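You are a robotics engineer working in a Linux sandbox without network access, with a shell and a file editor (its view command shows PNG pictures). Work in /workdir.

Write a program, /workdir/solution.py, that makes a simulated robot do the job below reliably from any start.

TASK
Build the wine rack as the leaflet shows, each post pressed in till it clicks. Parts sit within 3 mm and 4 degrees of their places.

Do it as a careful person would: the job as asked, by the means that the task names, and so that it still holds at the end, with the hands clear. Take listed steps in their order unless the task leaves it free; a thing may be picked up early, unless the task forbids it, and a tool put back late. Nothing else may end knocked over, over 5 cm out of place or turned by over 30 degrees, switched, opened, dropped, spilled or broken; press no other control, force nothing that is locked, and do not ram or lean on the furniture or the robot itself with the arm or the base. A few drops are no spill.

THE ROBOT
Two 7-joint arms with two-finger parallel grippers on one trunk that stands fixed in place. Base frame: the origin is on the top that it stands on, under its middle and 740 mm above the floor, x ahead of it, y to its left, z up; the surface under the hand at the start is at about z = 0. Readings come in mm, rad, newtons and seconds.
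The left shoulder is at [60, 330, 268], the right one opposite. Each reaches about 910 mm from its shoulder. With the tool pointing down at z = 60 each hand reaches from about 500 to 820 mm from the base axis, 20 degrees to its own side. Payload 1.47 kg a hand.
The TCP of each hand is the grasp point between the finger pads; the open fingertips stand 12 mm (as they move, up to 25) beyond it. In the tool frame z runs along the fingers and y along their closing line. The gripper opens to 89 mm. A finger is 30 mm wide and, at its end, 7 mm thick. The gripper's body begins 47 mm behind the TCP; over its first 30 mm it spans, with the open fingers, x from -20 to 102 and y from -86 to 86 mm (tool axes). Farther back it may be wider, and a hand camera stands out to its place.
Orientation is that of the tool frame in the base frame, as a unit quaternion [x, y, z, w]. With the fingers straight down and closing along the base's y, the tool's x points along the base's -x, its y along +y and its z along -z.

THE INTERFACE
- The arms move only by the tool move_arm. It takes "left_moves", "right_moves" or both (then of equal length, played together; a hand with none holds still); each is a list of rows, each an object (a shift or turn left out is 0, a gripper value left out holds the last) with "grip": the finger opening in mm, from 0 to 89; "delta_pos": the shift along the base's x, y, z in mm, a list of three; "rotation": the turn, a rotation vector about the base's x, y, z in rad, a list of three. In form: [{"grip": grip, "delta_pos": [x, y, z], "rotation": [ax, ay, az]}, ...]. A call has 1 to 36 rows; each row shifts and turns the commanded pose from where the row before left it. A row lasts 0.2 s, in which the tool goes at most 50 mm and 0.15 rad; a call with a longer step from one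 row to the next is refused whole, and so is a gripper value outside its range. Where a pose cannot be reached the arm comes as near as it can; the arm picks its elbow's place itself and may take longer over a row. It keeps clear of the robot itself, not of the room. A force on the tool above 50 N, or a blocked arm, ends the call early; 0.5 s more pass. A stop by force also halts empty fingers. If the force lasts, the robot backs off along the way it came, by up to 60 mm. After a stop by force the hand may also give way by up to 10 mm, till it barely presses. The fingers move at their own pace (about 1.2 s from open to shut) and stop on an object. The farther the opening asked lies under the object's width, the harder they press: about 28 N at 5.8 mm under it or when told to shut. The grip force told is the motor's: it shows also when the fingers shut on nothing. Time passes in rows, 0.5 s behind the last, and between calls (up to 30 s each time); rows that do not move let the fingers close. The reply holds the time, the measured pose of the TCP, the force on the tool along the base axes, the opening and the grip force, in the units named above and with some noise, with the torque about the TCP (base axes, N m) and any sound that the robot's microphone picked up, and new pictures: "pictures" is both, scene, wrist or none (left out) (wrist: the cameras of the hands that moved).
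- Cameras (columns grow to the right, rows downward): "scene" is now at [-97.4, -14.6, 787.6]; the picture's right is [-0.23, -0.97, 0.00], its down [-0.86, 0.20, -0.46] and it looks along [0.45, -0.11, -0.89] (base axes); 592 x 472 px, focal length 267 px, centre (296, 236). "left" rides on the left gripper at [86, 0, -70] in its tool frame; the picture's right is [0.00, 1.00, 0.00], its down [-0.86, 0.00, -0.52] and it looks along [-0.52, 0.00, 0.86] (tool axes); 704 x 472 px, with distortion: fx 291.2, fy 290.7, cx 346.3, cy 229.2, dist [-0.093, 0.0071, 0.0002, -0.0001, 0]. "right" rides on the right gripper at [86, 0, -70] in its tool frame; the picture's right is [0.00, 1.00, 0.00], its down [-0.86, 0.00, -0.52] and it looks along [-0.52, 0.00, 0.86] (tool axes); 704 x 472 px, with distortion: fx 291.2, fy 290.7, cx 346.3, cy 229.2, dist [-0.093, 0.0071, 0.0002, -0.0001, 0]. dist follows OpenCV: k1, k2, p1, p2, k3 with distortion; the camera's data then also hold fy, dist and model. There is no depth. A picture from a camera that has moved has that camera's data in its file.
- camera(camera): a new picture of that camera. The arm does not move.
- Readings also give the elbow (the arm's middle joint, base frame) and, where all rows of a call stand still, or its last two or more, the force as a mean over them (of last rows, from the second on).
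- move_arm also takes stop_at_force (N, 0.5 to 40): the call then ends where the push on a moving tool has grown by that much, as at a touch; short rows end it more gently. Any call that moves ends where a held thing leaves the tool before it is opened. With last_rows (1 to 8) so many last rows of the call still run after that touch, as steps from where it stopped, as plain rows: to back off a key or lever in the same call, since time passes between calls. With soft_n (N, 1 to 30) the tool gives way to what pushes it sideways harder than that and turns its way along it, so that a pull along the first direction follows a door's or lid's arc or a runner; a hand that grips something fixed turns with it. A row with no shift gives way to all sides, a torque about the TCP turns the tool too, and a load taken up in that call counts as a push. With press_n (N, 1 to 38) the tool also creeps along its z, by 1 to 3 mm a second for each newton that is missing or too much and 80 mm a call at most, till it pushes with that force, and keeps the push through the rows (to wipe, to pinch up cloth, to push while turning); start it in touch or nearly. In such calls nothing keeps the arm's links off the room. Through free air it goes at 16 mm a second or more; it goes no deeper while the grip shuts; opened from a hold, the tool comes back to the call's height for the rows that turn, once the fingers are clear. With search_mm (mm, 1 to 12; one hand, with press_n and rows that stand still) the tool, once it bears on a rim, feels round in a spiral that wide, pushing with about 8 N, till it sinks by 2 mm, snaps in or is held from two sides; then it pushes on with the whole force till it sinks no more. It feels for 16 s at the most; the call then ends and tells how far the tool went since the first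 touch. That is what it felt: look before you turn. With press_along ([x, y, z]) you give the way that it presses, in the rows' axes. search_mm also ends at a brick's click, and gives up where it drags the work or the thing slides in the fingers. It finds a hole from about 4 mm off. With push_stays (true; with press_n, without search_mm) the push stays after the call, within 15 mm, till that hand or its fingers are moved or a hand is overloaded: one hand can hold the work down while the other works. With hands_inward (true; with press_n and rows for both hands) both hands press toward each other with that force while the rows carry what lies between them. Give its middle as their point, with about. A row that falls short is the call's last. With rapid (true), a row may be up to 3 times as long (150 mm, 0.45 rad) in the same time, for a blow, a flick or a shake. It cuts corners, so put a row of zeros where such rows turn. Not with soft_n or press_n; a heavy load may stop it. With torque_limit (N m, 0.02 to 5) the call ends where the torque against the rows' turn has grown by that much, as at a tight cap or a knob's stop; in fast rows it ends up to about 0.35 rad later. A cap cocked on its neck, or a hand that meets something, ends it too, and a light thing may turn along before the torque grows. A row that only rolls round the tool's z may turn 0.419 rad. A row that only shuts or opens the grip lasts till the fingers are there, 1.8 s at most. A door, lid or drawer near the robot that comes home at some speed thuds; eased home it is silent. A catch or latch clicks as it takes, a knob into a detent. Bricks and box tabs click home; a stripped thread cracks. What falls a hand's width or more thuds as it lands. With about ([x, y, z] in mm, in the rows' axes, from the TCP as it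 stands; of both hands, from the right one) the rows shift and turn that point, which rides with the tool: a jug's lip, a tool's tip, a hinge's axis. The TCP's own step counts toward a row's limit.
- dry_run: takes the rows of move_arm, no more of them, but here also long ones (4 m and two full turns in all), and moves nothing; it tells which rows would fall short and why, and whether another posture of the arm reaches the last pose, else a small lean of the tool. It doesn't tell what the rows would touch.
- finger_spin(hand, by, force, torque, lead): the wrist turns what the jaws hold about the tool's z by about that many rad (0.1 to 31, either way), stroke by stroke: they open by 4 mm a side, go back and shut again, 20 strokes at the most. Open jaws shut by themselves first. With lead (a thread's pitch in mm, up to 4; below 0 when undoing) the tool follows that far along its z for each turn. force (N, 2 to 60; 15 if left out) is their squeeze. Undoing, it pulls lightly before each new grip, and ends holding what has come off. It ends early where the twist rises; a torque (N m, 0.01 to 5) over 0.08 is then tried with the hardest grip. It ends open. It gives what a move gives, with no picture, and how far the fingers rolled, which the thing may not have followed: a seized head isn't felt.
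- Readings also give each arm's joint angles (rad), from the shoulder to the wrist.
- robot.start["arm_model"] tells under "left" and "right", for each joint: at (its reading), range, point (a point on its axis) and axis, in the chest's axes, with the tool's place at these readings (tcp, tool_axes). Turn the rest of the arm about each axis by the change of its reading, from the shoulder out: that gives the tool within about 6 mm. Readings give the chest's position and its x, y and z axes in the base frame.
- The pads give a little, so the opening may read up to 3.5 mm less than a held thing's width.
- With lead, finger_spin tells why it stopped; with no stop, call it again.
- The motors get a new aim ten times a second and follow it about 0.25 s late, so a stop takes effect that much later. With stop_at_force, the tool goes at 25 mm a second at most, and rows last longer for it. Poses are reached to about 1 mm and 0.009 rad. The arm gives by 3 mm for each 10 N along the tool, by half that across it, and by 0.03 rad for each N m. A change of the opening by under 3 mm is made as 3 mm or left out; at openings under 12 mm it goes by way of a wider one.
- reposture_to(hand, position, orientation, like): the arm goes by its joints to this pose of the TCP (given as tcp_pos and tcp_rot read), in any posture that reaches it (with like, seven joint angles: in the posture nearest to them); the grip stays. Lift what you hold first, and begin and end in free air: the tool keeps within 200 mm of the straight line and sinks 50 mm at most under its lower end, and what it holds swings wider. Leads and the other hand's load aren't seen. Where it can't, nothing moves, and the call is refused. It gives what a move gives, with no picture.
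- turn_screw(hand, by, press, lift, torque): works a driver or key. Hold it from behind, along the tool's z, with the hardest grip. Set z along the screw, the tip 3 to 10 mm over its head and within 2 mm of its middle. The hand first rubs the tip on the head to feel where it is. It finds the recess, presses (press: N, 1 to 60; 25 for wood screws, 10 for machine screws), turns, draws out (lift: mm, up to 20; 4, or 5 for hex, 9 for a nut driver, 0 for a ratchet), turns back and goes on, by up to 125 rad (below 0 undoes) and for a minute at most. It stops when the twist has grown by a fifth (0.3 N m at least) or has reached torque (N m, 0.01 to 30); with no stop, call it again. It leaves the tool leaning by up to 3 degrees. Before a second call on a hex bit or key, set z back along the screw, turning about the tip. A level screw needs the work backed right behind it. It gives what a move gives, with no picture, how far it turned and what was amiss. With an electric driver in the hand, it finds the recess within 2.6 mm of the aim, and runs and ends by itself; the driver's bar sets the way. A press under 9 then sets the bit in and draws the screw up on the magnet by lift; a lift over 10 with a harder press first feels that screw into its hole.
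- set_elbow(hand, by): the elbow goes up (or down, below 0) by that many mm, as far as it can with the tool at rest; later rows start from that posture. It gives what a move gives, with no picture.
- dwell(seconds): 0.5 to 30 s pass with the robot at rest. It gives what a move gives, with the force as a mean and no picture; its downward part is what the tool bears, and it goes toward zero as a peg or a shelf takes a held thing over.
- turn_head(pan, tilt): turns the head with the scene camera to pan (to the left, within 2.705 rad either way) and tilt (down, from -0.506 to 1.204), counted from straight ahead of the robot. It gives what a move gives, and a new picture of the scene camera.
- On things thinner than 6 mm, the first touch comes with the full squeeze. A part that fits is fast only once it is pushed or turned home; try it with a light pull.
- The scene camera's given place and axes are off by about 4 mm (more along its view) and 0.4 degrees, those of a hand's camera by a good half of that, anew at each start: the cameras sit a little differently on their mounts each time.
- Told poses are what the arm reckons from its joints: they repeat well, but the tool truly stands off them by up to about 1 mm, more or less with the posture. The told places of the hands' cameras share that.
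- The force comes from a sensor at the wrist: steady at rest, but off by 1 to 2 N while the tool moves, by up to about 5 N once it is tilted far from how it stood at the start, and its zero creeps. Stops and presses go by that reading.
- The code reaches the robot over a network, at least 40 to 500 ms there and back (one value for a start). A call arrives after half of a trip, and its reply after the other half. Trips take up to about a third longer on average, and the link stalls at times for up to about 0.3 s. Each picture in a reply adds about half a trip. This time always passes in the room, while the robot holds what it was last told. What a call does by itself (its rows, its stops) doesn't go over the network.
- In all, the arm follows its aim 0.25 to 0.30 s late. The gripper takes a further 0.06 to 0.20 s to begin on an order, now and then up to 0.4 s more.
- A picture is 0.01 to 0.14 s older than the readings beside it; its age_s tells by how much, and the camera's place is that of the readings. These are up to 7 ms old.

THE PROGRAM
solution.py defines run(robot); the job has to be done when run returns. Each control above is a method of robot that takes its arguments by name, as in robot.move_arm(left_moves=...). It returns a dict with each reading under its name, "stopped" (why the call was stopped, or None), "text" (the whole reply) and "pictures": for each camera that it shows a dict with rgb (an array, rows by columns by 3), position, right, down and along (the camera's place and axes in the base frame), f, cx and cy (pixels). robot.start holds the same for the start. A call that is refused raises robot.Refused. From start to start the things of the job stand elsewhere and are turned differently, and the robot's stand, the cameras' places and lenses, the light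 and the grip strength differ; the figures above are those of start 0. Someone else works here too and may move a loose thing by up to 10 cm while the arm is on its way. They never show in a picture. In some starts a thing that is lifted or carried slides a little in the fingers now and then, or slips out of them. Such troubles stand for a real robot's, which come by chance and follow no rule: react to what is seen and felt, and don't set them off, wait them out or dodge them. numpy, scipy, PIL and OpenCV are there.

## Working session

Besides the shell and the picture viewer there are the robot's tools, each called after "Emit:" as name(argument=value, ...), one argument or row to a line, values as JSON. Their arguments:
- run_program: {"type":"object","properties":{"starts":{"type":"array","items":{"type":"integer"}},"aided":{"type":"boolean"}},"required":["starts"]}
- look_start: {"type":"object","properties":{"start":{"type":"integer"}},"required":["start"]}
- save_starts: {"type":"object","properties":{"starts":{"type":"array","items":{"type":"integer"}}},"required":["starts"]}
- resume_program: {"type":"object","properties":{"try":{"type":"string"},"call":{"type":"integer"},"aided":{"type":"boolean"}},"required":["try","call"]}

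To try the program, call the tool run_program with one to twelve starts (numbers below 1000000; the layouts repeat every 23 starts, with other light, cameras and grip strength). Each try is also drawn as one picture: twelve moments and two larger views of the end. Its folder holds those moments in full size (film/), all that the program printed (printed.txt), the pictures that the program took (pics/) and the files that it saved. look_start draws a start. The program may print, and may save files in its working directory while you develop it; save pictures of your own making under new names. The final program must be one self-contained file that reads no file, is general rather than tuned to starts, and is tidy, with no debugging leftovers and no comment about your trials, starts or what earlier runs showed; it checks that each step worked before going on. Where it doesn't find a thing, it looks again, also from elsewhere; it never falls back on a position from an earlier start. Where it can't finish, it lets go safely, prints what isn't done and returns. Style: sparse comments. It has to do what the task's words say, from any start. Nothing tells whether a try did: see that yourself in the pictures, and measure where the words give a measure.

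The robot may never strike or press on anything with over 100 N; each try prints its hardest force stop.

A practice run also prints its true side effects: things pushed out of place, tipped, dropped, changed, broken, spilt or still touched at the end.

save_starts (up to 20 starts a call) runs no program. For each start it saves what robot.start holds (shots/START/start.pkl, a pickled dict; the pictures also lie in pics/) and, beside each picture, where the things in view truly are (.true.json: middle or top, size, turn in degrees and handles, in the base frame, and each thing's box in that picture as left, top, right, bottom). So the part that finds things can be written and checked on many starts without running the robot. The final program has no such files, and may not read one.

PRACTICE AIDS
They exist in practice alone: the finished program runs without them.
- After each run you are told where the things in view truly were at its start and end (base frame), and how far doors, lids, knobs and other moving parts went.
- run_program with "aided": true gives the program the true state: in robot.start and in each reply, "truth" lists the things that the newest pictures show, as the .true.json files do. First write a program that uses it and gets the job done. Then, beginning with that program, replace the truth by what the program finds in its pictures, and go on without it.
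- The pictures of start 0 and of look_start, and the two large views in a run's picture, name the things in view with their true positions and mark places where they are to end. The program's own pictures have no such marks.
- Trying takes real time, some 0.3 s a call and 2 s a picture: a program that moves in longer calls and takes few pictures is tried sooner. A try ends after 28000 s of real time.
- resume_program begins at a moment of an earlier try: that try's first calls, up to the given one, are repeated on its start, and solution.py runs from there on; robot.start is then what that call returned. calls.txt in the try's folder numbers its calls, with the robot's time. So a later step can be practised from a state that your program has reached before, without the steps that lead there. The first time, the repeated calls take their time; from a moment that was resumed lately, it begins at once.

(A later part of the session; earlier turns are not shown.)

Emit:
run_program(
  starts=[277,278,279,280,281,282,283,284,285,286,287,288],
)

```text
start 277: the program ran to its end; ended at 660 s after 455 calls; force stops 0; side effects: none; picture: runs/048_start277/film.png
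truly, at the start (base frame, mm): wine rack base middle [234.0, 81.0, 18.0], turned 93.0 degrees; neck rail middle [414.0, 74.0, 18.0], turned -115.0 degrees; bottle rail middle [242.0, -114.0, 18.0], turned 179.0 degrees; neck rail middle [356.0, 272.0, 18.0], turned -8.0 degrees; bottle rail middle [273.0, -181.0, 18.0], turned -1.0 degrees; neck rail middle [302.0, 379.0, 18.0], turned 3.0 degrees; bottle rail middle [329.0, -254.0, 18.0], turned 5.0 degrees; top bar middle [261.0, 521.0, 19.0], turned -58.0 degrees; top bar middle [370.0, -478.0, 16.0], turned 52.0 degrees; rack post middle [245.0, 435.0, 51.0], turned -90.0 degrees; rack post middle [310.0, 435.0, 51.0], turned -90.0 degrees; rack post middle [245.0, -315.0, 51.0], turned -90.0 degrees; rack post middle [310.0, -315.0, 51.0], turned -90.0 degrees; rack post middle [375.0, 435.0, 51.0], turned -90.0 degrees; rack post middle [440.0, 435.0, 51.0], turned -90.0 degrees; rack post middle [375.0, -315.0, 51.0], turned -90.0 degrees
truly, at the end (base frame, mm): wine rack base middle [234.0, 81.0, 18.0], turned 93.0 degrees; neck rail middle [299.0, 84.0, 40.0], turned -87.0 degrees; bottle rail middle [169.0, 78.0, 40.0], turned -87.0 degrees; neck rail middle [299.0, 85.0, 142.0], turned -87.0 degrees; bottle rail middle [169.0, 78.0, 142.0], turned 93.0 degrees; neck rail middle [299.0, 85.0, 244.0], turned -87.0 degrees; bottle rail middle [169.0, 79.0, 244.0], turned 93.0 degrees; top bar middle [240.0, -28.0, 264.0], turned -87.0 degrees; top bar middle [228.0, 192.0, 264.0], turned -87.0 degrees; rack post middle [176.0, -32.0, 193.0], turned -177.0 degrees; rack post middle [293.0, 194.0, 91.0], turned -144.0 degrees; rack post middle [163.0, 188.0, 91.0], turned 165.0 degrees; rack post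 middle [305.0, -25.0, 193.0], turned -146.0 degrees; rack post middle [305.0, -25.0, 91.0], turned -176.0 degrees; rack post middle [176.0, -32.0, 91.0], turned -155.0 degrees; rack post middle [163.0, 188.0, 193.0], turned -97.0 degrees
The wine rack is built.

start 278: the program ran to its end; ended at 687 s after 468 calls; force stops 0; side effects: none; picture: runs/048_start278/film.png
truly, at the start (base frame, mm): wine rack base middle [238.0, -95.0, 18.0], turned -26.0 degrees; neck rail middle [595.0, -12.0, 18.0], turned 34.0 degrees; bottle rail middle [349.0, -280.0, 18.0], turned -8.0 degrees; neck rail middle [319.0, 180.0, 18.0], turned 155.0 degrees; bottle rail middle [349.0, -356.0, 18.0], turned -1.0 degrees; neck rail middle [365.0, 440.0, 18.0], turned 9.0 degrees; bottle rail middle [301.0, -409.0, 18.0], turned -2.0 degrees; top bar middle [546.0, 265.0, 16.0], turned 114.0 degrees; top bar middle [430.0, -624.0, 16.0], turned 115.0 degrees; rack post middle [245.0, 285.0, 51.0], turned -90.0 degrees; rack post middle [310.0, 285.0, 51.0], turned -90.0 degrees; rack post middle [245.0, -465.0, 51.0], turned -90.0 degrees; rack post middle [310.0, -465.0, 51.0], turned -90.0 degrees; rack post middle [375.0, 285.0, 51.0], turned -90.0 degrees; rack post middle [440.0, 285.0, 51.0], turned -90.0 degrees; rack post middle [375.0, -465.0, 51.0], turned -90.0 degrees
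truly, at the end (base frame, mm): wine rack base middle [238.0, -96.0, 18.0], turned -26.0 degrees; neck rail middle [266.0, -37.0, 142.0], turned -25.0 degrees; bottle rail middle [210.0, -154.0, 40.0], turned -26.0 degrees; neck rail middle [266.0, -37.0, 40.0], turned 154.0 degrees; bottle rail middle [210.0, -154.0, 142.0], turned -26.0 degrees; neck rail middle [266.0, -37.0, 244.0], turned -26.0 degrees; bottle rail middle [210.0, -154.0, 244.0], turned -26.0 degrees; top bar middle [337.0, -143.0, 264.0], turned -26.0 degrees; top bar middle [138.0, -48.0, 264.0], turned -26.0 degrees; rack post middle [167.0, 11.0, 193.0], turned -87.0 degrees; rack post middle [111.0, -107.0, 193.0], turned -93.0 degrees; rack post middle [309.0, -202.0, 193.0], turned -74.0 degrees; rack post middle [365.0, -84.0, 193.0], turned -33.0 degrees; rack post middle [365.0, -84.0, 91.0], turned -104.0 degrees; rack post middle [309.0, -202.0, 91.0], turned -141.0 degrees; rack post middle [111.0, -107.0, 91.0], turned -16.0 degrees
Setback: a top bar is not where it was.
The wine rack is built.

start 279: the program ran to its end; ended at 666 s after 448 calls; force stops 0; side effects: none; picture: runs/048_start279/film.png
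truly, at the start (base frame, mm): wine rack base middle [261.0, 117.0, 18.0], turned -10.0 degrees; neck rail middle [335.0, 274.0, 18.0], turned 0.0 degrees; bottle rail middle [373.0, -117.0, 18.0], turned -34.0 degrees; neck rail middle [384.0, 321.0, 18.0], turned -2.0 degrees; bottle rail middle [517.0, -203.0, 18.0], turned -92.0 degrees; neck rail middle [310.0, 378.0, 18.0], turned 2.0 degrees; bottle rail middle [291.0, -249.0, 18.0], turned 8.0 degrees; top bar middle [183.0, 528.0, 16.0], turned 110.0 degrees; top bar middle [429.0, -439.0, 11.0], turned 105.0 degrees; rack post middle [245.0, 435.0, 51.0], turned -90.0 degrees; rack post middle [310.0, 435.0, 51.0], turned -90.0 degrees; rack post middle [245.0, -315.0, 51.0], turned -90.0 degrees; rack post middle [310.0, -315.0, 51.0], turned -90.0 degrees; rack post middle [375.0, 435.0, 51.0], turned -90.0 degrees; rack post middle [440.0, 435.0, 51.0], turned -90.0 degrees; rack post middle [375.0, -315.0, 51.0], turned -90.0 degrees
truly, at the end (base frame, mm): wine rack base middle [262.0, 117.0, 18.0], turned -10.0 degrees; neck rail middle [273.0, 181.0, 40.0], turned -10.0 degrees; bottle rail middle [249.0, 54.0, 142.0], turned -10.0 degrees; neck rail middle [274.0, 182.0, 142.0], turned -10.0 degrees; bottle rail middle [250.0, 53.0, 40.0], turned -10.0 degrees; neck rail middle [273.0, 182.0, 244.0], turned -10.0 degrees; bottle rail middle [250.0, 54.0, 244.0], turned -10.0 degrees; top bar middle [369.0, 98.0, 264.0], turned -11.0 degrees; top bar middle [153.0, 138.0, 264.0], turned -11.0 degrees; rack post middle [358.0, 34.0, 193.0], turned -105.0 degrees; rack post middle [165.0, 201.0, 91.0], turned -127.0 degrees; rack post middle [141.0, 73.0, 91.0], turned -98.0 degrees; rack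 post middle [382.0, 162.0, 193.0], turned -63.0 degrees; rack post middle [382.0, 162.0, 91.0], turned -109.0 degrees; rack post middle [358.0, 34.0, 91.0], turned 48.0 degrees; rack post middle [166.0, 201.0, 193.0], turned 31.0 degrees
The wine rack is built.

start 280: the program ran to its end; ended at 802 s after 485 calls; force stops 0; side effects: none; picture: runs/048_start280/film.png
truly, at the start (base frame, mm): wine rack base middle [338.0, 130.0, 18.0], turned -73.0 degrees; neck rail middle [290.0, 331.0, 18.0], turned 3.0 degrees; bottle rail middle [142.0, 119.0, 18.0], turned 76.0 degrees; neck rail middle [333.0, 382.0, 18.0], turned 3.0 degrees; bottle rail middle [359.0, -123.0, 18.0], turned 4.0 degrees; neck rail middle [208.0, 448.0, 18.0], turned 1.0 degrees; bottle rail middle [136.0, -151.0, 18.0], turned 95.0 degrees; top bar middle [410.0, 668.0, 16.0], turned 99.0 degrees; top bar middle [335.0, -373.0, 16.0], turned 99.0 degrees; rack post middle [245.0, 535.0, 51.0], turned -90.0 degrees; rack post middle [310.0, 535.0, 51.0], turned -90.0 degrees; rack post middle [245.0, -215.0, 51.0], turned -90.0 degrees; rack post middle [310.0, -215.0, 51.0], turned -90.0 degrees; rack post middle [375.0, 535.0, 51.0], turned -90.0 degrees; rack post middle [440.0, 535.0, 51.0], turned -90.0 degrees; rack post middle [375.0, -215.0, 51.0], turned -90.0 degrees
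truly, at the end (base frame, mm): wine rack base middle [338.0, 130.0, 18.0], turned -73.0 degrees; neck rail middle [400.0, 148.0, 142.0], turned -73.0 degrees; bottle rail middle [275.0, 111.0, 40.0], turned 107.0 degrees; neck rail middle [400.0, 149.0, 40.0], turned -73.0 degrees; bottle rail middle [276.0, 111.0, 142.0], turned 107.0 degrees; neck rail middle [400.0, 148.0, 244.0], turned -73.0 degrees; bottle rail middle [276.0, 111.0, 244.0], turned 107.0 degrees; top bar middle [370.0, 25.0, 264.0], turned 107.0 degrees; top bar middle [306.0, 235.0, 264.0], turned -73.0 degrees; rack post middle [432.0, 43.0, 193.0], turned 74.0 degrees; rack post middle [308.0, 6.0, 193.0], turned -175.0 degrees; rack post middle [432.0, 43.0, 91.0], turned -95.0 degrees; rack post middle [244.0, 217.0, 91.0], turned -8.0 degrees; rack post middle [368.0, 254.0, 193.0], turned -151.0 degrees; rack post middle [244.0, 216.0, 193.0], turned -161.0 degrees; rack post middle [368.0, 254.0, 91.0], turned -20.0 degrees
Setback: the top bar slipped out of the right hand.
The wine rack is built.

start 281: the program ran to its end; ended at 753 s after 540 calls; force stops 0; side effects: none; picture: runs/048_start281/film.png
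truly, at the start (base frame, mm): wine rack base middle [280.0, 85.0, 18.0], turned -69.0 degrees; neck rail middle [528.0, 151.0, 18.0], turned -57.0 degrees; bottle rail middle [262.0, -106.0, 18.0], turned -1.0 degrees; neck rail middle [357.0, 580.0, 18.0], turned 158.0 degrees; bottle rail middle [237.0, -200.0, 18.0], turned -1.0 degrees; neck rail middle [601.0, 363.0, 18.0], turned 171.0 degrees; bottle rail middle [302.0, -265.0, 18.0], turned -5.0 degrees; top bar middle [343.0, 495.0, 20.0], turned -90.0 degrees; top bar middle [269.0, -436.0, 11.0], turned -60.0 degrees; rack post middle [245.0, 435.0, 51.0], turned -90.0 degrees; rack post middle [310.0, 435.0, 51.0], turned -90.0 degrees; rack post middle [245.0, -315.0, 51.0], turned -90.0 degrees; rack post middle [310.0, -315.0, 51.0], turned -90.0 degrees; rack post middle [375.0, 435.0, 51.0], turned -90.0 degrees; rack post middle [440.0, 435.0, 51.0], turned -90.0 degrees; rack post middle [375.0, -315.0, 51.0], turned -90.0 degrees
truly, at the end (base frame, mm): wine rack base middle [280.0, 85.0, 18.0], turned -69.0 degrees; neck rail middle [340.0, 109.0, 40.0], turned -68.0 degrees; bottle rail middle [219.0, 61.0, 40.0], turned -69.0 degrees; neck rail middle [340.0, 109.0, 142.0], turned 112.0 degrees; bottle rail middle [219.0, 61.0, 142.0], turned 111.0 degrees; neck rail middle [340.0, 109.0, 244.0], turned 112.0 degrees; bottle rail middle [220.0, 61.0, 244.0], turned 112.0 degrees; top bar middle [320.0, -17.0, 264.0], turned 112.0 degrees; top bar middle [239.0, 188.0, 264.0], turned 112.0 degrees; rack post middle [179.0, 163.0, 193.0], turned -159.0 degrees; rack post middle [260.0, -42.0, 193.0], turned -156.0 degrees; rack post middle [179.0, 163.0, 91.0], turned -30.0 degrees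; rack post middle [300.0, 212.0, 91.0], turned -35.0 degrees; rack post middle [381.0, 7.0, 193.0], turned -99.0 degrees; rack post middle [299.0, 211.0, 193.0], turned -127.0 degrees; rack post middle [259.0, -41.0, 91.0], turned -60.0 degrees
The wine rack is built.

start 282: the program ran to its end; ended at 733 s after 431 calls; force stops 0; side effects: none; picture: runs/048_start282/film.png
truly, at the start (base frame, mm): wine rack base middle [471.0, 110.0, 18.0], turned 179.0 degrees; neck rail middle [331.0, 245.0, 18.0], turned 6.0 degrees; bottle rail middle [382.0, -90.0, 18.0], turned 164.0 degrees; neck rail middle [306.0, 337.0, 18.0], turned -164.0 degrees; bottle rail middle [356.0, -176.0, 18.0], turned 178.0 degrees; neck rail middle [551.0, 350.0, 18.0], turned 62.0 degrees; bottle rail middle [314.0, -251.0, 18.0], turned -3.0 degrees; top bar middle [381.0, 575.0, 16.0], turned 107.0 degrees; top bar middle [324.0, -459.0, 18.0], turned -28.0 degrees; rack post middle [245.0, 435.0, 51.0], turned -90.0 degrees; rack post middle [310.0, 435.0, 51.0], turned -90.0 degrees; rack post middle [245.0, -315.0, 51.0], turned -90.0 degrees; rack post middle [310.0, -315.0, 51.0], turned -90.0 degrees; rack post middle [375.0, 435.0, 51.0], turned -90.0 degrees; rack post middle [440.0, 435.0, 51.0], turned -90.0 degrees; rack post middle [375.0, -315.0, 51.0], turned -90.0 degrees
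truly, at the end (base frame, mm): wine rack base middle [471.0, 110.0, 18.0], turned 179.0 degrees; neck rail middle [470.0, 45.0, 40.0], turned -1.0 degrees; bottle rail middle [473.0, 175.0, 40.0], turned 179.0 degrees; neck rail middle [470.0, 45.0, 142.0], turned 179.0 degrees; bottle rail middle [473.0, 175.0, 142.0], turned 179.0 degrees; neck rail middle [470.0, 45.0, 244.0], turned -1.0 degrees; bottle rail middle [473.0, 176.0, 244.0], turned -1.0 degrees; top bar middle [361.0, 112.0, 264.0], turned -1.0 degrees; top bar middle [581.0, 108.0, 264.0], turned -1.0 degrees; rack post middle [583.0, 173.0, 193.0], turned -71.0 degrees; rack post middle [363.0, 177.0, 193.0], turned -157.0 degrees; rack post middle [360.0, 47.0, 193.0], turned -69.0 degrees; rack post middle [580.0, 43.0, 91.0], turned -50.0 degrees; rack post middle [583.0, 173.0, 91.0], turned -117.0 degrees; rack post middle [580.0, 43.0, 193.0], turned -157.0 degrees; rack post middle [363.0, 177.0, 91.0], turned -31.0 degrees
The wine rack is built.

start 283: the program ran to its end; ended at 807 s after 504 calls; force stops 0; side effects: none; picture: runs/048_start283/film.png
truly, at the start (base frame, mm): wine rack base middle [206.0, -84.0, 18.0], turned 67.0 degrees; neck rail middle [414.0, -1.0, 18.0], turned 93.0 degrees; bottle rail middle [483.0, 37.0, 18.0], turned -81.0 degrees; neck rail middle [221.0, 174.0, 18.0], turned 180.0 degrees; bottle rail middle [340.0, -285.0, 18.0], turned -8.0 degrees; neck rail middle [471.0, 263.0, 18.0], turned 12.0 degrees; bottle rail middle [416.0, -356.0, 18.0], turned 179.0 degrees; top bar middle [401.0, 495.0, 16.0], turned 70.0 degrees; top bar middle [343.0, -475.0, 20.0], turned -90.0 degrees; rack post middle [245.0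, 335.0, 51.0], turned -90.0 degrees; rack post middle [310.0, 335.0, 51.0], turned -90.0 degrees; rack post middle [245.0, -415.0, 51.0], turned -90.0 degrees; rack post middle [310.0, -415.0, 51.0], turned -90.0 degrees; rack post middle [375.0, 335.0, 51.0], turned -90.0 degrees; rack post middle [440.0, 335.0, 51.0], turned -90.0 degrees; rack post middle [375.0, -415.0, 51.0], turned -90.0 degrees
truly, at the end (base frame, mm): wine rack base middle [206.0, -84.0, 18.0], turned 67.0 degrees; neck rail middle [266.0, -109.0, 40.0], turned 67.0 degrees; bottle rail middle [147.0, -58.0, 142.0], turned -113.0 degrees; neck rail middle [266.0, -109.0, 142.0], turned 67.0 degrees; bottle rail middle [146.0, -58.0, 40.0], turned 67.0 degrees; neck rail middle [266.0, -110.0, 244.0], turned -113.0 degrees; bottle rail middle [147.0, -58.0, 244.0], turned -113.0 degrees; top bar middle [249.0, 18.0, 264.0], turned -113.0 degrees; top bar middle [164.0, -185.0, 264.0], turned -114.0 degrees; rack post middle [308.0, -8.0, 193.0], turned -158.0 degrees; rack post middle [104.0, -159.0, 193.0], turned -98.0 degrees; rack post middle [189.0, 44.0, 193.0], turned -11.0 degrees; rack post middle [189.0, 43.0, 91.0], turned 21.0 degrees; rack post middle [224.0, -211.0, 193.0], turned -146.0 degrees; rack post middle [223.0, -210.0, 91.0], turned -134.0 degrees; rack post middle [309.0, -8.0, 91.0], turned -11.0 degrees
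Setback: a bottle rail is not where it was.
Setback: the top bar slipped out of the left hand.
The wine rack is built.

start 284: the program ran to its end; ended at 748 s after 512 calls; force stops 0; side effects: none; picture: runs/048_start284/film.png
truly, at the start (base frame, mm): wine rack base middle [296.0, 175.0, 18.0], turned 175.0 degrees; neck rail middle [317.0, 336.0, 18.0], turned 11.0 degrees; bottle rail middle [351.0, -12.0, 18.0], turned 15.0 degrees; neck rail middle [245.0, 411.0, 18.0], turned -7.0 degrees; bottle rail middle [120.0, -83.0, 18.0], turned 73.0 degrees; neck rail middle [297.0, 472.0, 18.0], turned -1.0 degrees; bottle rail middle [354.0, -116.0, 18.0], turned 11.0 degrees; top bar middle [343.0, 595.0, 20.0], turned -90.0 degrees; top bar middle [323.0, -341.0, 16.0], turned 104.0 degrees; rack post middle [245.0, 535.0, 51.0], turned -90.0 degrees; rack post middle [310.0, 535.0, 51.0], turned -90.0 degrees; rack post middle [245.0, -215.0, 51.0], turned -90.0 degrees; rack post middle [310.0, -215.0, 51.0], turned -90.0 degrees; rack post middle [375.0, 535.0, 51.0], turned -90.0 degrees; rack post middle [440.0, 535.0, 51.0], turned -90.0 degrees; rack post middle [375.0, -215.0, 51.0], turned -90.0 degrees
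truly, at the end (base frame, mm): wine rack base middle [297.0, 169.0, 18.0], turned 176.0 degrees; neck rail middle [302.0, 233.0, 40.0], turned -4.0 degrees; bottle rail middle [292.0, 104.0, 40.0], turned -4.0 degrees; neck rail middle [301.0, 233.0, 142.0], turned -4.0 degrees; bottle rail middle [293.0, 104.0, 142.0], turned 176.0 degrees; neck rail middle [301.0, 233.0, 244.0], turned -4.0 degrees; bottle rail middle [292.0, 103.0, 244.0], turned -4.0 degrees; top bar middle [187.0, 176.0, 264.0], turned -4.0 degrees; top bar middle [407.0, 160.0, 264.0], turned -4.0 degrees; rack post middle [411.0, 225.0, 91.0], turned -165.0 degrees; rack post middle [192.0, 241.0, 91.0], turned -101.0 degrees; rack post middle [402.0, 95.0, 91.0], turned -71.0 degrees; rack post middle [183.0, 112.0, 193.0], turned -88.0 degrees; rack post middle [183.0, 112.0, 91.0], turned 154.0 degrees; rack post middle [411.0, 225.0, 193.0], turned -122.0 degrees; rack post middle [192.0, 241.0, 193.0], turned -84.0 degrees
Setback: a bottle rail is not where it was.
Setback: the top bar slipped out of the left hand.
The wine rack is built.

start 285: the program ran to its end; ended at 792 s after 471 calls; force stops 0; side effects: none; picture: runs/048_start285/film.png
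truly, at the start (base frame, mm): wine rack base middle [257.0, -35.0, 18.0], turned -134.0 degrees; neck rail middle [267.0, 163.0, 18.0], turned -5.0 degrees; bottle rail middle [305.0, -238.0, 18.0], turned -4.0 degrees; neck rail middle [350.0, 212.0, 18.0], turned 0.0 degrees; bottle rail middle [353.0, -305.0, 18.0], turned 0.0 degrees; neck rail middle [315.0, 262.0, 18.0], turned -3.0 degrees; bottle rail middle [389.0, -361.0, 18.0], turned 0.0 degrees; top bar middle [602.0, 269.0, 16.0], turned 30.0 degrees; top bar middle [371.0, -581.0, 16.0], turned -50.0 degrees; rack post middle [245.0, 335.0, 51.0], turned -90.0 degrees; rack post middle [310.0, 335.0, 51.0], turned -90.0 degrees; rack post middle [245.0, -415.0, 51.0], turned -90.0 degrees; rack post middle [310.0, -415.0, 51.0], turned -90.0 degrees; rack post middle [375.0, 335.0, 51.0], turned -90.0 degrees; rack post middle [440.0, 335.0, 51.0], turned -90.0 degrees; rack post middle [375.0, -415.0, 51.0], turned -90.0 degrees
truly, at the end (base frame, mm): wine rack base middle [252.0, -31.0, 18.0], turned -132.0 degrees; neck rail middle [300.0, -74.0, 40.0], turned 47.0 degrees; bottle rail middle [204.0, 13.0, 40.0], turned 47.0 degrees; neck rail middle [300.0, -74.0, 142.0], turned -132.0 degrees; bottle rail middle [204.0, 13.0, 142.0], turned 47.0 degrees; neck rail middle [301.0, -74.0, 244.0], turned -133.0 degrees; bottle rail middle [204.0, 14.0, 244.0], turned 47.0 degrees; top bar middle [178.0, -110.0, 264.0], turned 48.0 degrees; top bar middle [327.0, 52.0, 264.0], turned -132.0 degrees; rack post middle [279.0, 94.0, 193.0], turned -39.0 degrees; rack post middle [375.0, 7.0, 91.0], turned 179.0 degrees; rack post middle [375.0, 7.0, 193.0], turned -29.0 degrees; rack post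 middle [130.0, -68.0, 193.0], turned -16.0 degrees; rack post middle [226.0, -155.0, 91.0], turned 177.0 degrees; rack post middle [130.0, -68.0, 91.0], turned -119.0 degrees; rack post middle [226.0, -155.0, 193.0], turned -15.0 degrees
Setback: a neck rail is not where it was.
The wine rack is built.

start 286: the program ran to its end; ended at 684 s after 439 calls; force stops 0; side effects: none; picture: runs/048_start286/film.png
truly, at the start (base frame, mm): wine rack base middle [389.0, 255.0, 18.0], turned -3.0 degrees; neck rail middle [436.0, 404.0, 18.0], turned -177.0 degrees; bottle rail middle [319.0, -94.0, 18.0], turned -4.0 degrees; neck rail middle [190.0, 85.0, 18.0], turned 91.0 degrees; bottle rail middle [300.0, -142.0, 18.0], turned 0.0 degrees; neck rail middle [45.0, 513.0, 18.0], turned -53.0 degrees; bottle rail middle [319.0, -197.0, 18.0], turned 1.0 degrees; top bar middle [322.0, 629.0, 18.0], turned -27.0 degrees; top bar middle [292.0, -325.0, 20.0], turned -90.0 degrees; rack post middle [260.0, 485.0, 51.0], turned -90.0 degrees; rack post middle [195.0, -265.0, 51.0], turned -90.0 degrees; rack post middle [260.0, -265.0, 51.0], turned -90.0 degrees; rack post middle [325.0, 485.0, 51.0], turned -90.0 degrees; rack post middle [390.0, 485.0, 51.0], turned -90.0 degrees; rack post middle [325.0, -265.0, 51.0], turned -90.0 degrees; rack post middle [390.0, -265.0, 51.0], turned -90.0 degrees
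truly, at the end (base frame, mm): wine rack base middle [387.0, 254.0, 18.0], turned -3.0 degrees; neck rail middle [390.0, 319.0, 142.0], turned 178.0 degrees; bottle rail middle [385.0, 189.0, 142.0], turned -2.0 degrees; neck rail middle [390.0, 319.0, 40.0], turned 178.0 degrees; bottle rail middle [384.0, 189.0, 40.0], turned -3.0 degrees; neck rail middle [390.0, 319.0, 244.0], turned 178.0 degrees; bottle rail middle [385.0, 189.0, 244.0], turned -2.0 degrees; top bar middle [497.0, 249.0, 264.0], turned 178.0 degrees; top bar middle [277.0, 258.0, 264.0], turned -2.0 degrees; rack post middle [275.0, 194.0, 193.0], turned -157.0 degrees; rack post middle [494.0, 185.0, 193.0], turned -163.0 degrees; rack post middle [280.0, 323.0, 193.0], turned -28.0 degrees; rack post middle [494.0, 184.0, 91.0], turned 12.0 degrees; rack post middle [274.0, 194.0, 91.0], turned -114.0 degrees; rack post middle [500.0, 314.0, 193.0], turned -93.0 degrees; rack post middle [500.0, 314.0, 91.0], turned -87.0 degrees
The wine rack is built.

start 287: the program ran to its end; ended at 603 s after 442 calls; force stops 0; side effects: none; picture: runs/048_start287/film.png
truly, at the start (base frame, mm): wine rack base middle [405.0, 136.0, 18.0], turned 92.0 degrees; neck rail middle [292.0, 316.0, 18.0], turned -176.0 degrees; bottle rail middle [248.0, 13.0, 18.0], turned -91.0 degrees; neck rail middle [288.0, 397.0, 18.0], turned -9.0 degrees; bottle rail middle [134.0, -98.0, 18.0], turned 110.0 degrees; neck rail middle [315.0, 466.0, 18.0], turned -2.0 degrees; bottle rail middle [502.0, -281.0, 18.0], turned -85.0 degrees; top bar middle [354.0, 693.0, 16.0], turned 91.0 degrees; top bar middle [306.0, -364.0, 16.0], turned 100.0 degrees; rack post middle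 [245.0, 535.0, 51.0], turned -90.0 degrees; rack post middle [310.0, 535.0, 51.0], turned -90.0 degrees; rack post middle [245.0, -215.0, 51.0], turned -90.0 degrees; rack post middle [310.0, -215.0, 51.0], turned -90.0 degrees; rack post middle [375.0, 535.0, 51.0], turned -90.0 degrees; rack post middle [440.0, 535.0, 51.0], turned -90.0 degrees; rack post middle [375.0, -215.0, 51.0], turned -90.0 degrees
truly, at the end (base frame, mm): wine rack base middle [405.0, 136.0, 18.0], turned 92.0 degrees; neck rail middle [470.0, 138.0, 40.0], turned 92.0 degrees; bottle rail middle [340.0, 133.0, 40.0], turned -88.0 degrees; neck rail middle [470.0, 138.0, 142.0], turned -88.0 degrees; bottle rail middle [340.0, 133.0, 142.0], turned -88.0 degrees; neck rail middle [470.0, 137.0, 244.0], turned -88.0 degrees; bottle rail middle [339.0, 132.0, 244.0], turned -88.0 degrees; top bar middle [408.0, 25.0, 264.0], turned -88.0 degrees; top bar middle [400.0, 244.0, 264.0], turned -88.0 degrees; rack post middle [466.0, 248.0, 91.0], turned -107.0 degrees; rack post middle [336.0, 243.0, 91.0], turned -129.0 degrees; rack post middle [344.0, 23.0, 91.0], turned -44.0 degrees; rack post middle [335.0, 243.0, 193.0], turned -45.0 degrees; rack post middle [474.0, 28.0, 193.0], turned -145.0 degrees; rack post middle [344.0, 23.0, 193.0], turned -154.0 degrees; rack post middle [465.0, 248.0, 193.0], turned -28.0 degrees
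Setback: the bottle rail has moved.
The wine rack is built.

start 288: the program ran to its end; ended at 1035 s after 678 calls; force stops 0; side effects: none; picture: runs/048_start288/film.png
truly, at the start (base frame, mm): wine rack base middle [462.0, 7.0, 18.0], turned 2.0 degrees; neck rail middle [442.0, 142.0, 18.0], turned 175.0 degrees; bottle rail middle [365.0, -201.0, 18.0], turned -19.0 degrees; neck rail middle [486.0, 205.0, 18.0], turned -173.0 degrees; bottle rail middle [386.0, -329.0, 18.0], turned -8.0 degrees; neck rail middle [390.0, 275.0, 18.0], turned -178.0 degrees; bottle rail middle [176.0, -125.0, 18.0], turned 105.0 degrees; top bar middle [141.0, 54.0, 16.0], turned -68.0 degrees; rack post middle [245.0, 335.0, 51.0], turned -90.0 degrees; rack post middle [310.0, 335.0, 51.0], turned -90.0 degrees; rack post middle [245.0, -415.0, 51.0], turned -90.0 degrees; rack post middle [310.0, -415.0, 51.0], turned -90.0 degrees; rack post middle [375.0, 335.0, 51.0], turned -90.0 degrees; rack post middle [440.0, 335.0, 51.0], turned -90.0 degrees; rack post middle [375.0, -415.0, 51.0], turned -90.0 degrees; rack post middle [440.0, -415.0, 51.0], turned -90.0 degrees
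truly, at the end (base frame, mm): wine rack base middle [461.0, 9.0, 18.0], turned 3.0 degrees; neck rail middle [466.0, -56.0, 142.0], turned -176.0 degrees; bottle rail middle [457.0, 74.0, 40.0], turned 3.0 degrees; neck rail middle [466.0, -56.0, 40.0], turned -176.0 degrees; bottle rail middle [458.0, 74.0, 142.0], turned 3.0 degrees; neck rail middle [466.0, -56.0, 244.0], turned -177.0 degrees; bottle rail middle [458.0, 74.0, 244.0], turned -177.0 degrees; top bar middle [352.0, 3.0, 264.0], turned -177.0 degrees; top bar middle [572.0, 15.0, 264.0], turned 3.0 degrees; rack post middle [348.0, 68.0, 193.0], turned -175.0 degrees; rack post middle [348.0, 67.0, 91.0], turned -95.0 degrees; rack post middle [356.0, -63.0, 91.0], turned -149.0 degrees; rack post middle [356.0, -63.0, 193.0], turned -30.0 degrees
Setback: the neck rail slipped out of the right hand.
Setback: the post can't be made out in the hand.
Setback: the post can't be made out in the hand.
Setback: the post can't be made out in the hand.
Setback: the right arm fell short.
Setback: the post can't be made out in the hand.
Setback: the post can't be made out in the hand.
Setback: the right arm fell short.
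Setback: the right arm fell short.
Setback: the right arm fell short.
Setback: a post is not where it was.
Setback: the neck rail slipped out of the right hand.
The wine rack is built.
```

```bash
cd /workdir && cp solution.py tmp/solution_final_048.py && cat tmp/meas.py && ls runs/048_start288 && cat runs/048_start288/printed.txt && ls runs/048_start288/pics | wc -l
```

```text
import sys,numpy as np
for line in sys.stdin:
    if not line.strip(): continue
    s,rest=line.split(':'); P=[list(map(float,p.split())) for p in rest.split(';')]
    bx,by,_,a=P[0]; c,si=np.cos(np.radians(a)),np.sin(np.radians(a)); worst=0; wa=0; sides=[]
    for k,p in enumerate(P[1:]):
        dx,dy=p[0]-bx,p[1]-by; u,v=c*dx+si*dy,-si*dx+c*dy
        if k<6: w=(0,65,(40,142,244)); sides.append(int(np.sign(v))*(1 if k%2 else -1))
        elif k<8: w=(110,0,(264,))
        else: w=(110,65,(91,193))
        worst=max(worst,np.linalg.norm([abs(u)-w[0],abs(v)-w[1],min(abs(p[2]-z) for z in w[2])]))
        if k<8: wa=max(wa,abs((p[3]-a+90)%180-90))
    print(s,'parts',len(P)-1,'worst %.1f mm %.0f deg'%(worst,wa),'sides ok' if len(set(sides))==1 else 'SIDES')
calls.txt
film
film.png
pics
printed.txt
solution.py
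Setback: the neck rail slipped out of the right hand.
Setback: the post can't be made out in the hand.
Setback: the post can't be made out in the hand.
Setback: the post can't be made out in the hand.
Setback: the right arm fell short.
Setback: the post can't be made out in the hand.
Setback: the post can't be made out in the hand.
Setback: the right arm fell short.
Setback: the right arm fell short.
Setback: the right arm fell short.
Setback: a post is not where it was.
Setback: the neck rail slipped out of the right hand.
The wine rack is built.
296
```

View /workdir/runs/048_start288/film.png

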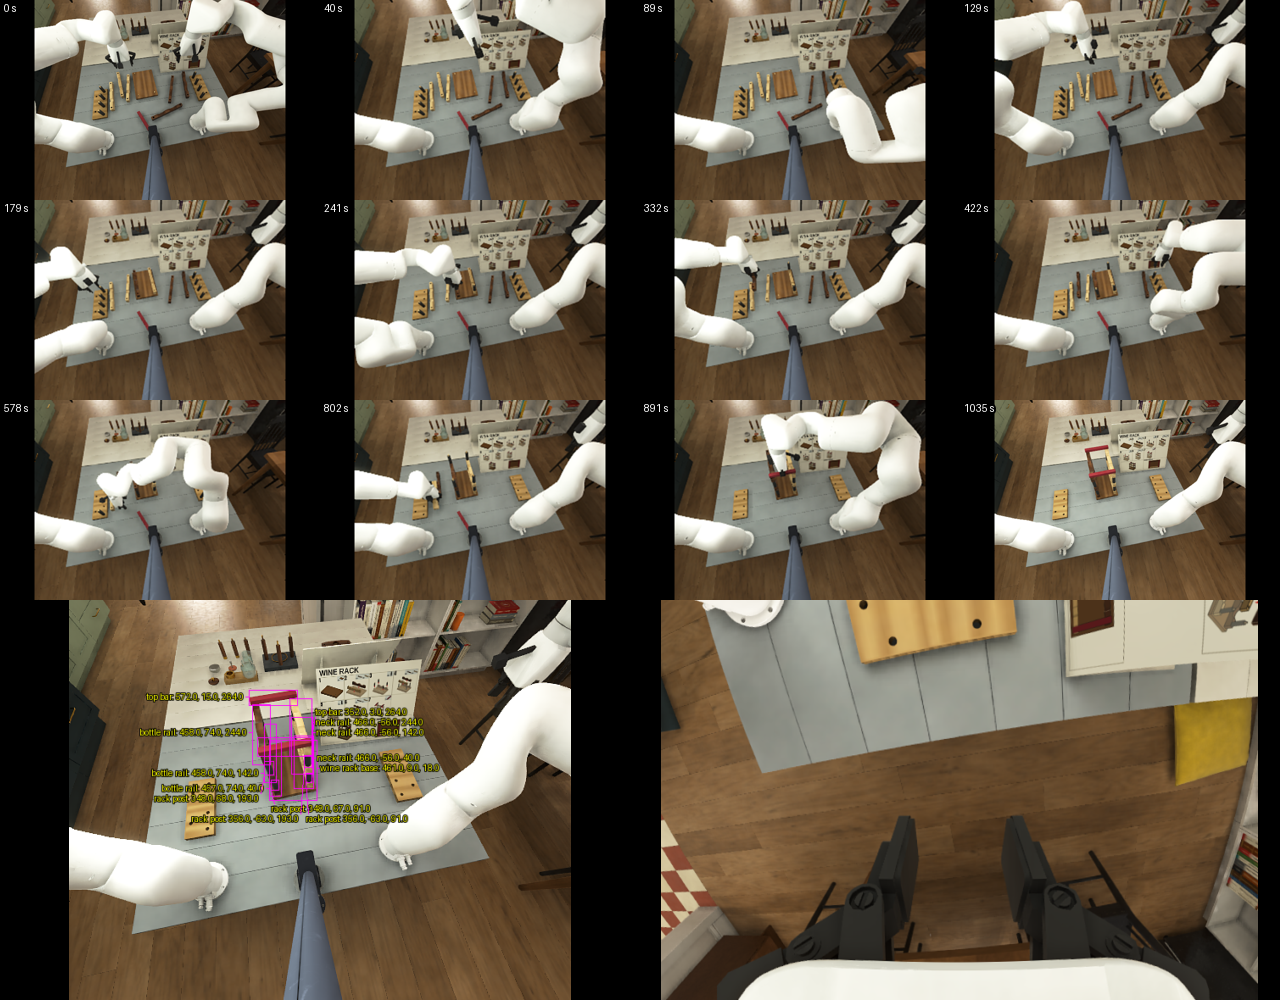

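```bash
cd /workdir && python tmp/meas.py <<'E'
277:234 81 18 93;299 84 40 -87;169 78 40 -87;299 85 142 -87;169 78 142 93;299 85 244 -87;169 79 244 93;240 -28 264 -87;228 192 264 -87;176 -32 193;293 194 91;163 188 91;305 -25 193;305 -25 91;176 -32 91;163 188 193
278:238 -96 18 -26;266 -37 142 -25;210 -154 40 -26;266 -37 40 154;210 -154 142 -26;266 -37 244 -26;210 -154 244 -26;337 -143 264 -26;138 -48 264 -26;167 11 193;111 -107 193;309 -202 193;365 -84 193;365 -84 91;309 -202 91;111 -107 91
279:262 117 18 -10;273 181 40 -10;249 54 142 -10;274 182 142 -10;250 53 40 -10;273 182 244 -10;250 54 244 -10;369 98 264 -11;153 138 264 -11;358 34 193;165 201 91;141 73 91;382 162 193;382 162 91;358 34 91;166 201 193
280:338 130 18 -73;400 148 142 -73;275 111 40 107;400 149 40 -73;276 111 142 107;400 148 244 -73;276 111 244 107;370 25 264 107;306 235 264 -73;432 43 193;308 6 193;432 43 91;244 217 91;368 254 193;244 216 193;368 254 91
281:280 85 18 -69;340 109 40 -68;219 61 40 -69;340 109 142 112;219 61 142 111;340 109 244 112;220 61 244 112;320 -17 264 112;239 188 264 112;179 163 193;260 -42 193;179 163 91;300 212 91;381 7 193;299 211 193;259 -41 91
282:471 110 18 179;470 45 40 -1;473 175 40 179;470 45 142 179;473 175 142 179;470 45 244 -1;473 176 244 -1;361 112 264 -1;581 108 264 -1;583 173 193;363 177 193;360 47 193;580 43 91;583 173 91;580 43 193;363 177 91
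283:206 -84 18 67;266 -109 40 67;147 -58 142 -113;266 -109 142 67;146 -58 40 67;266 -110 244 -113;147 -58 244 -113;249 18 264 -113;164 -185 264 -114;308 -8 193;104 -159 193;189 44 193;189 43 91;224 -211 193;223 -210 91;309 -8 91
284:297 169 18 176;302 233 40 -4;292 104 40 -4;301 233 142 -4;293 104 142 176;301 233 244 -4;292 103 244 -4;187 176 264 -4;407 160 264 -4;411 225 91;192 241 91;402 95 91;183 112 193;183 112 91;411 225 193;192 241 193
285:252 -31 18 -132;300 -74 40 47;204 13 40 47;300 -74 142 -132;204 13 142 47;301 -74 244 -133;204 14 244 47;178 -110 264 48;327 52 264 -132;279 94 193;375 7 91;375 7 193;130 -68 193;226 -155 91;130 -68 91;226 -155 193
286:387 254 18 -3;390 319 142 178;385 189 142 -2;390 319 40 178;384 189 40 -3;390 319 244 178;385 189 244 -2;497 249 264 178;277 258 264 -2;275 194 193;494 185 193;280 323 193;494 184 91;274 194 91;500 314 193;500 314 91
287:405 136 18 92;470 138 40 92;340 133 40 -88;470 138 142 -88;340 133 142 -88;470 137 244 -88;339 132 244 -88;408 25 264 -88;400 244 264 -88;466 248 91;336 243 91;344 23 91;335 243 193;474 28 193;344 23 193;465 248 193
288:461 9 18 3;466 -56 142 -176;457 74 40 3;466 -56 40 -176;458 74 142 3;466 -56 244 -177;458 74 244 -177;352 3 264 -177;572 15 264 3;348 68 193;348 67 91;356 -63 91;356 -63 193
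E
grep -n "made out in the hand\|fell short" src/*.py; head -5 runs/048_start288/calls.txt | cut -c1-300
```

```text
277 parts 15 worst 1.4 mm 0 deg sides ok
278 parts 15 worst 1.8 mm 1 deg sides ok
279 parts 15 worst 2.0 mm 1 deg sides ok
280 parts 15 worst 1.0 mm 0 deg sides ok
281 parts 15 worst 2.3 mm 1 deg sides ok
282 parts 15 worst 1.3 mm 0 deg sides ok
283 parts 15 worst 1.4 mm 1 deg sides ok
284 parts 15 worst 1.5 mm 0 deg sides ok
285 parts 15 worst 2.8 mm 1 deg sides ok
286 parts 15 worst 1.8 mm 1 deg sides ok
287 parts 15 worst 2.3 mm 0 deg sides ok
288 parts 12 worst 2.0 mm 1 deg sides ok
src/f_rig.py:89:            raise Setback(f"the {arm.name} arm fell short")
src/i_build.py:130:            raise Setback(f"the {part.kind} can't be made out in the hand")
1 1.2 s move_arm
2 2.1 s move_arm
3 3.9 s reposture_to
4 4.7 s move_arm
5 8.4 s reposture_to
```

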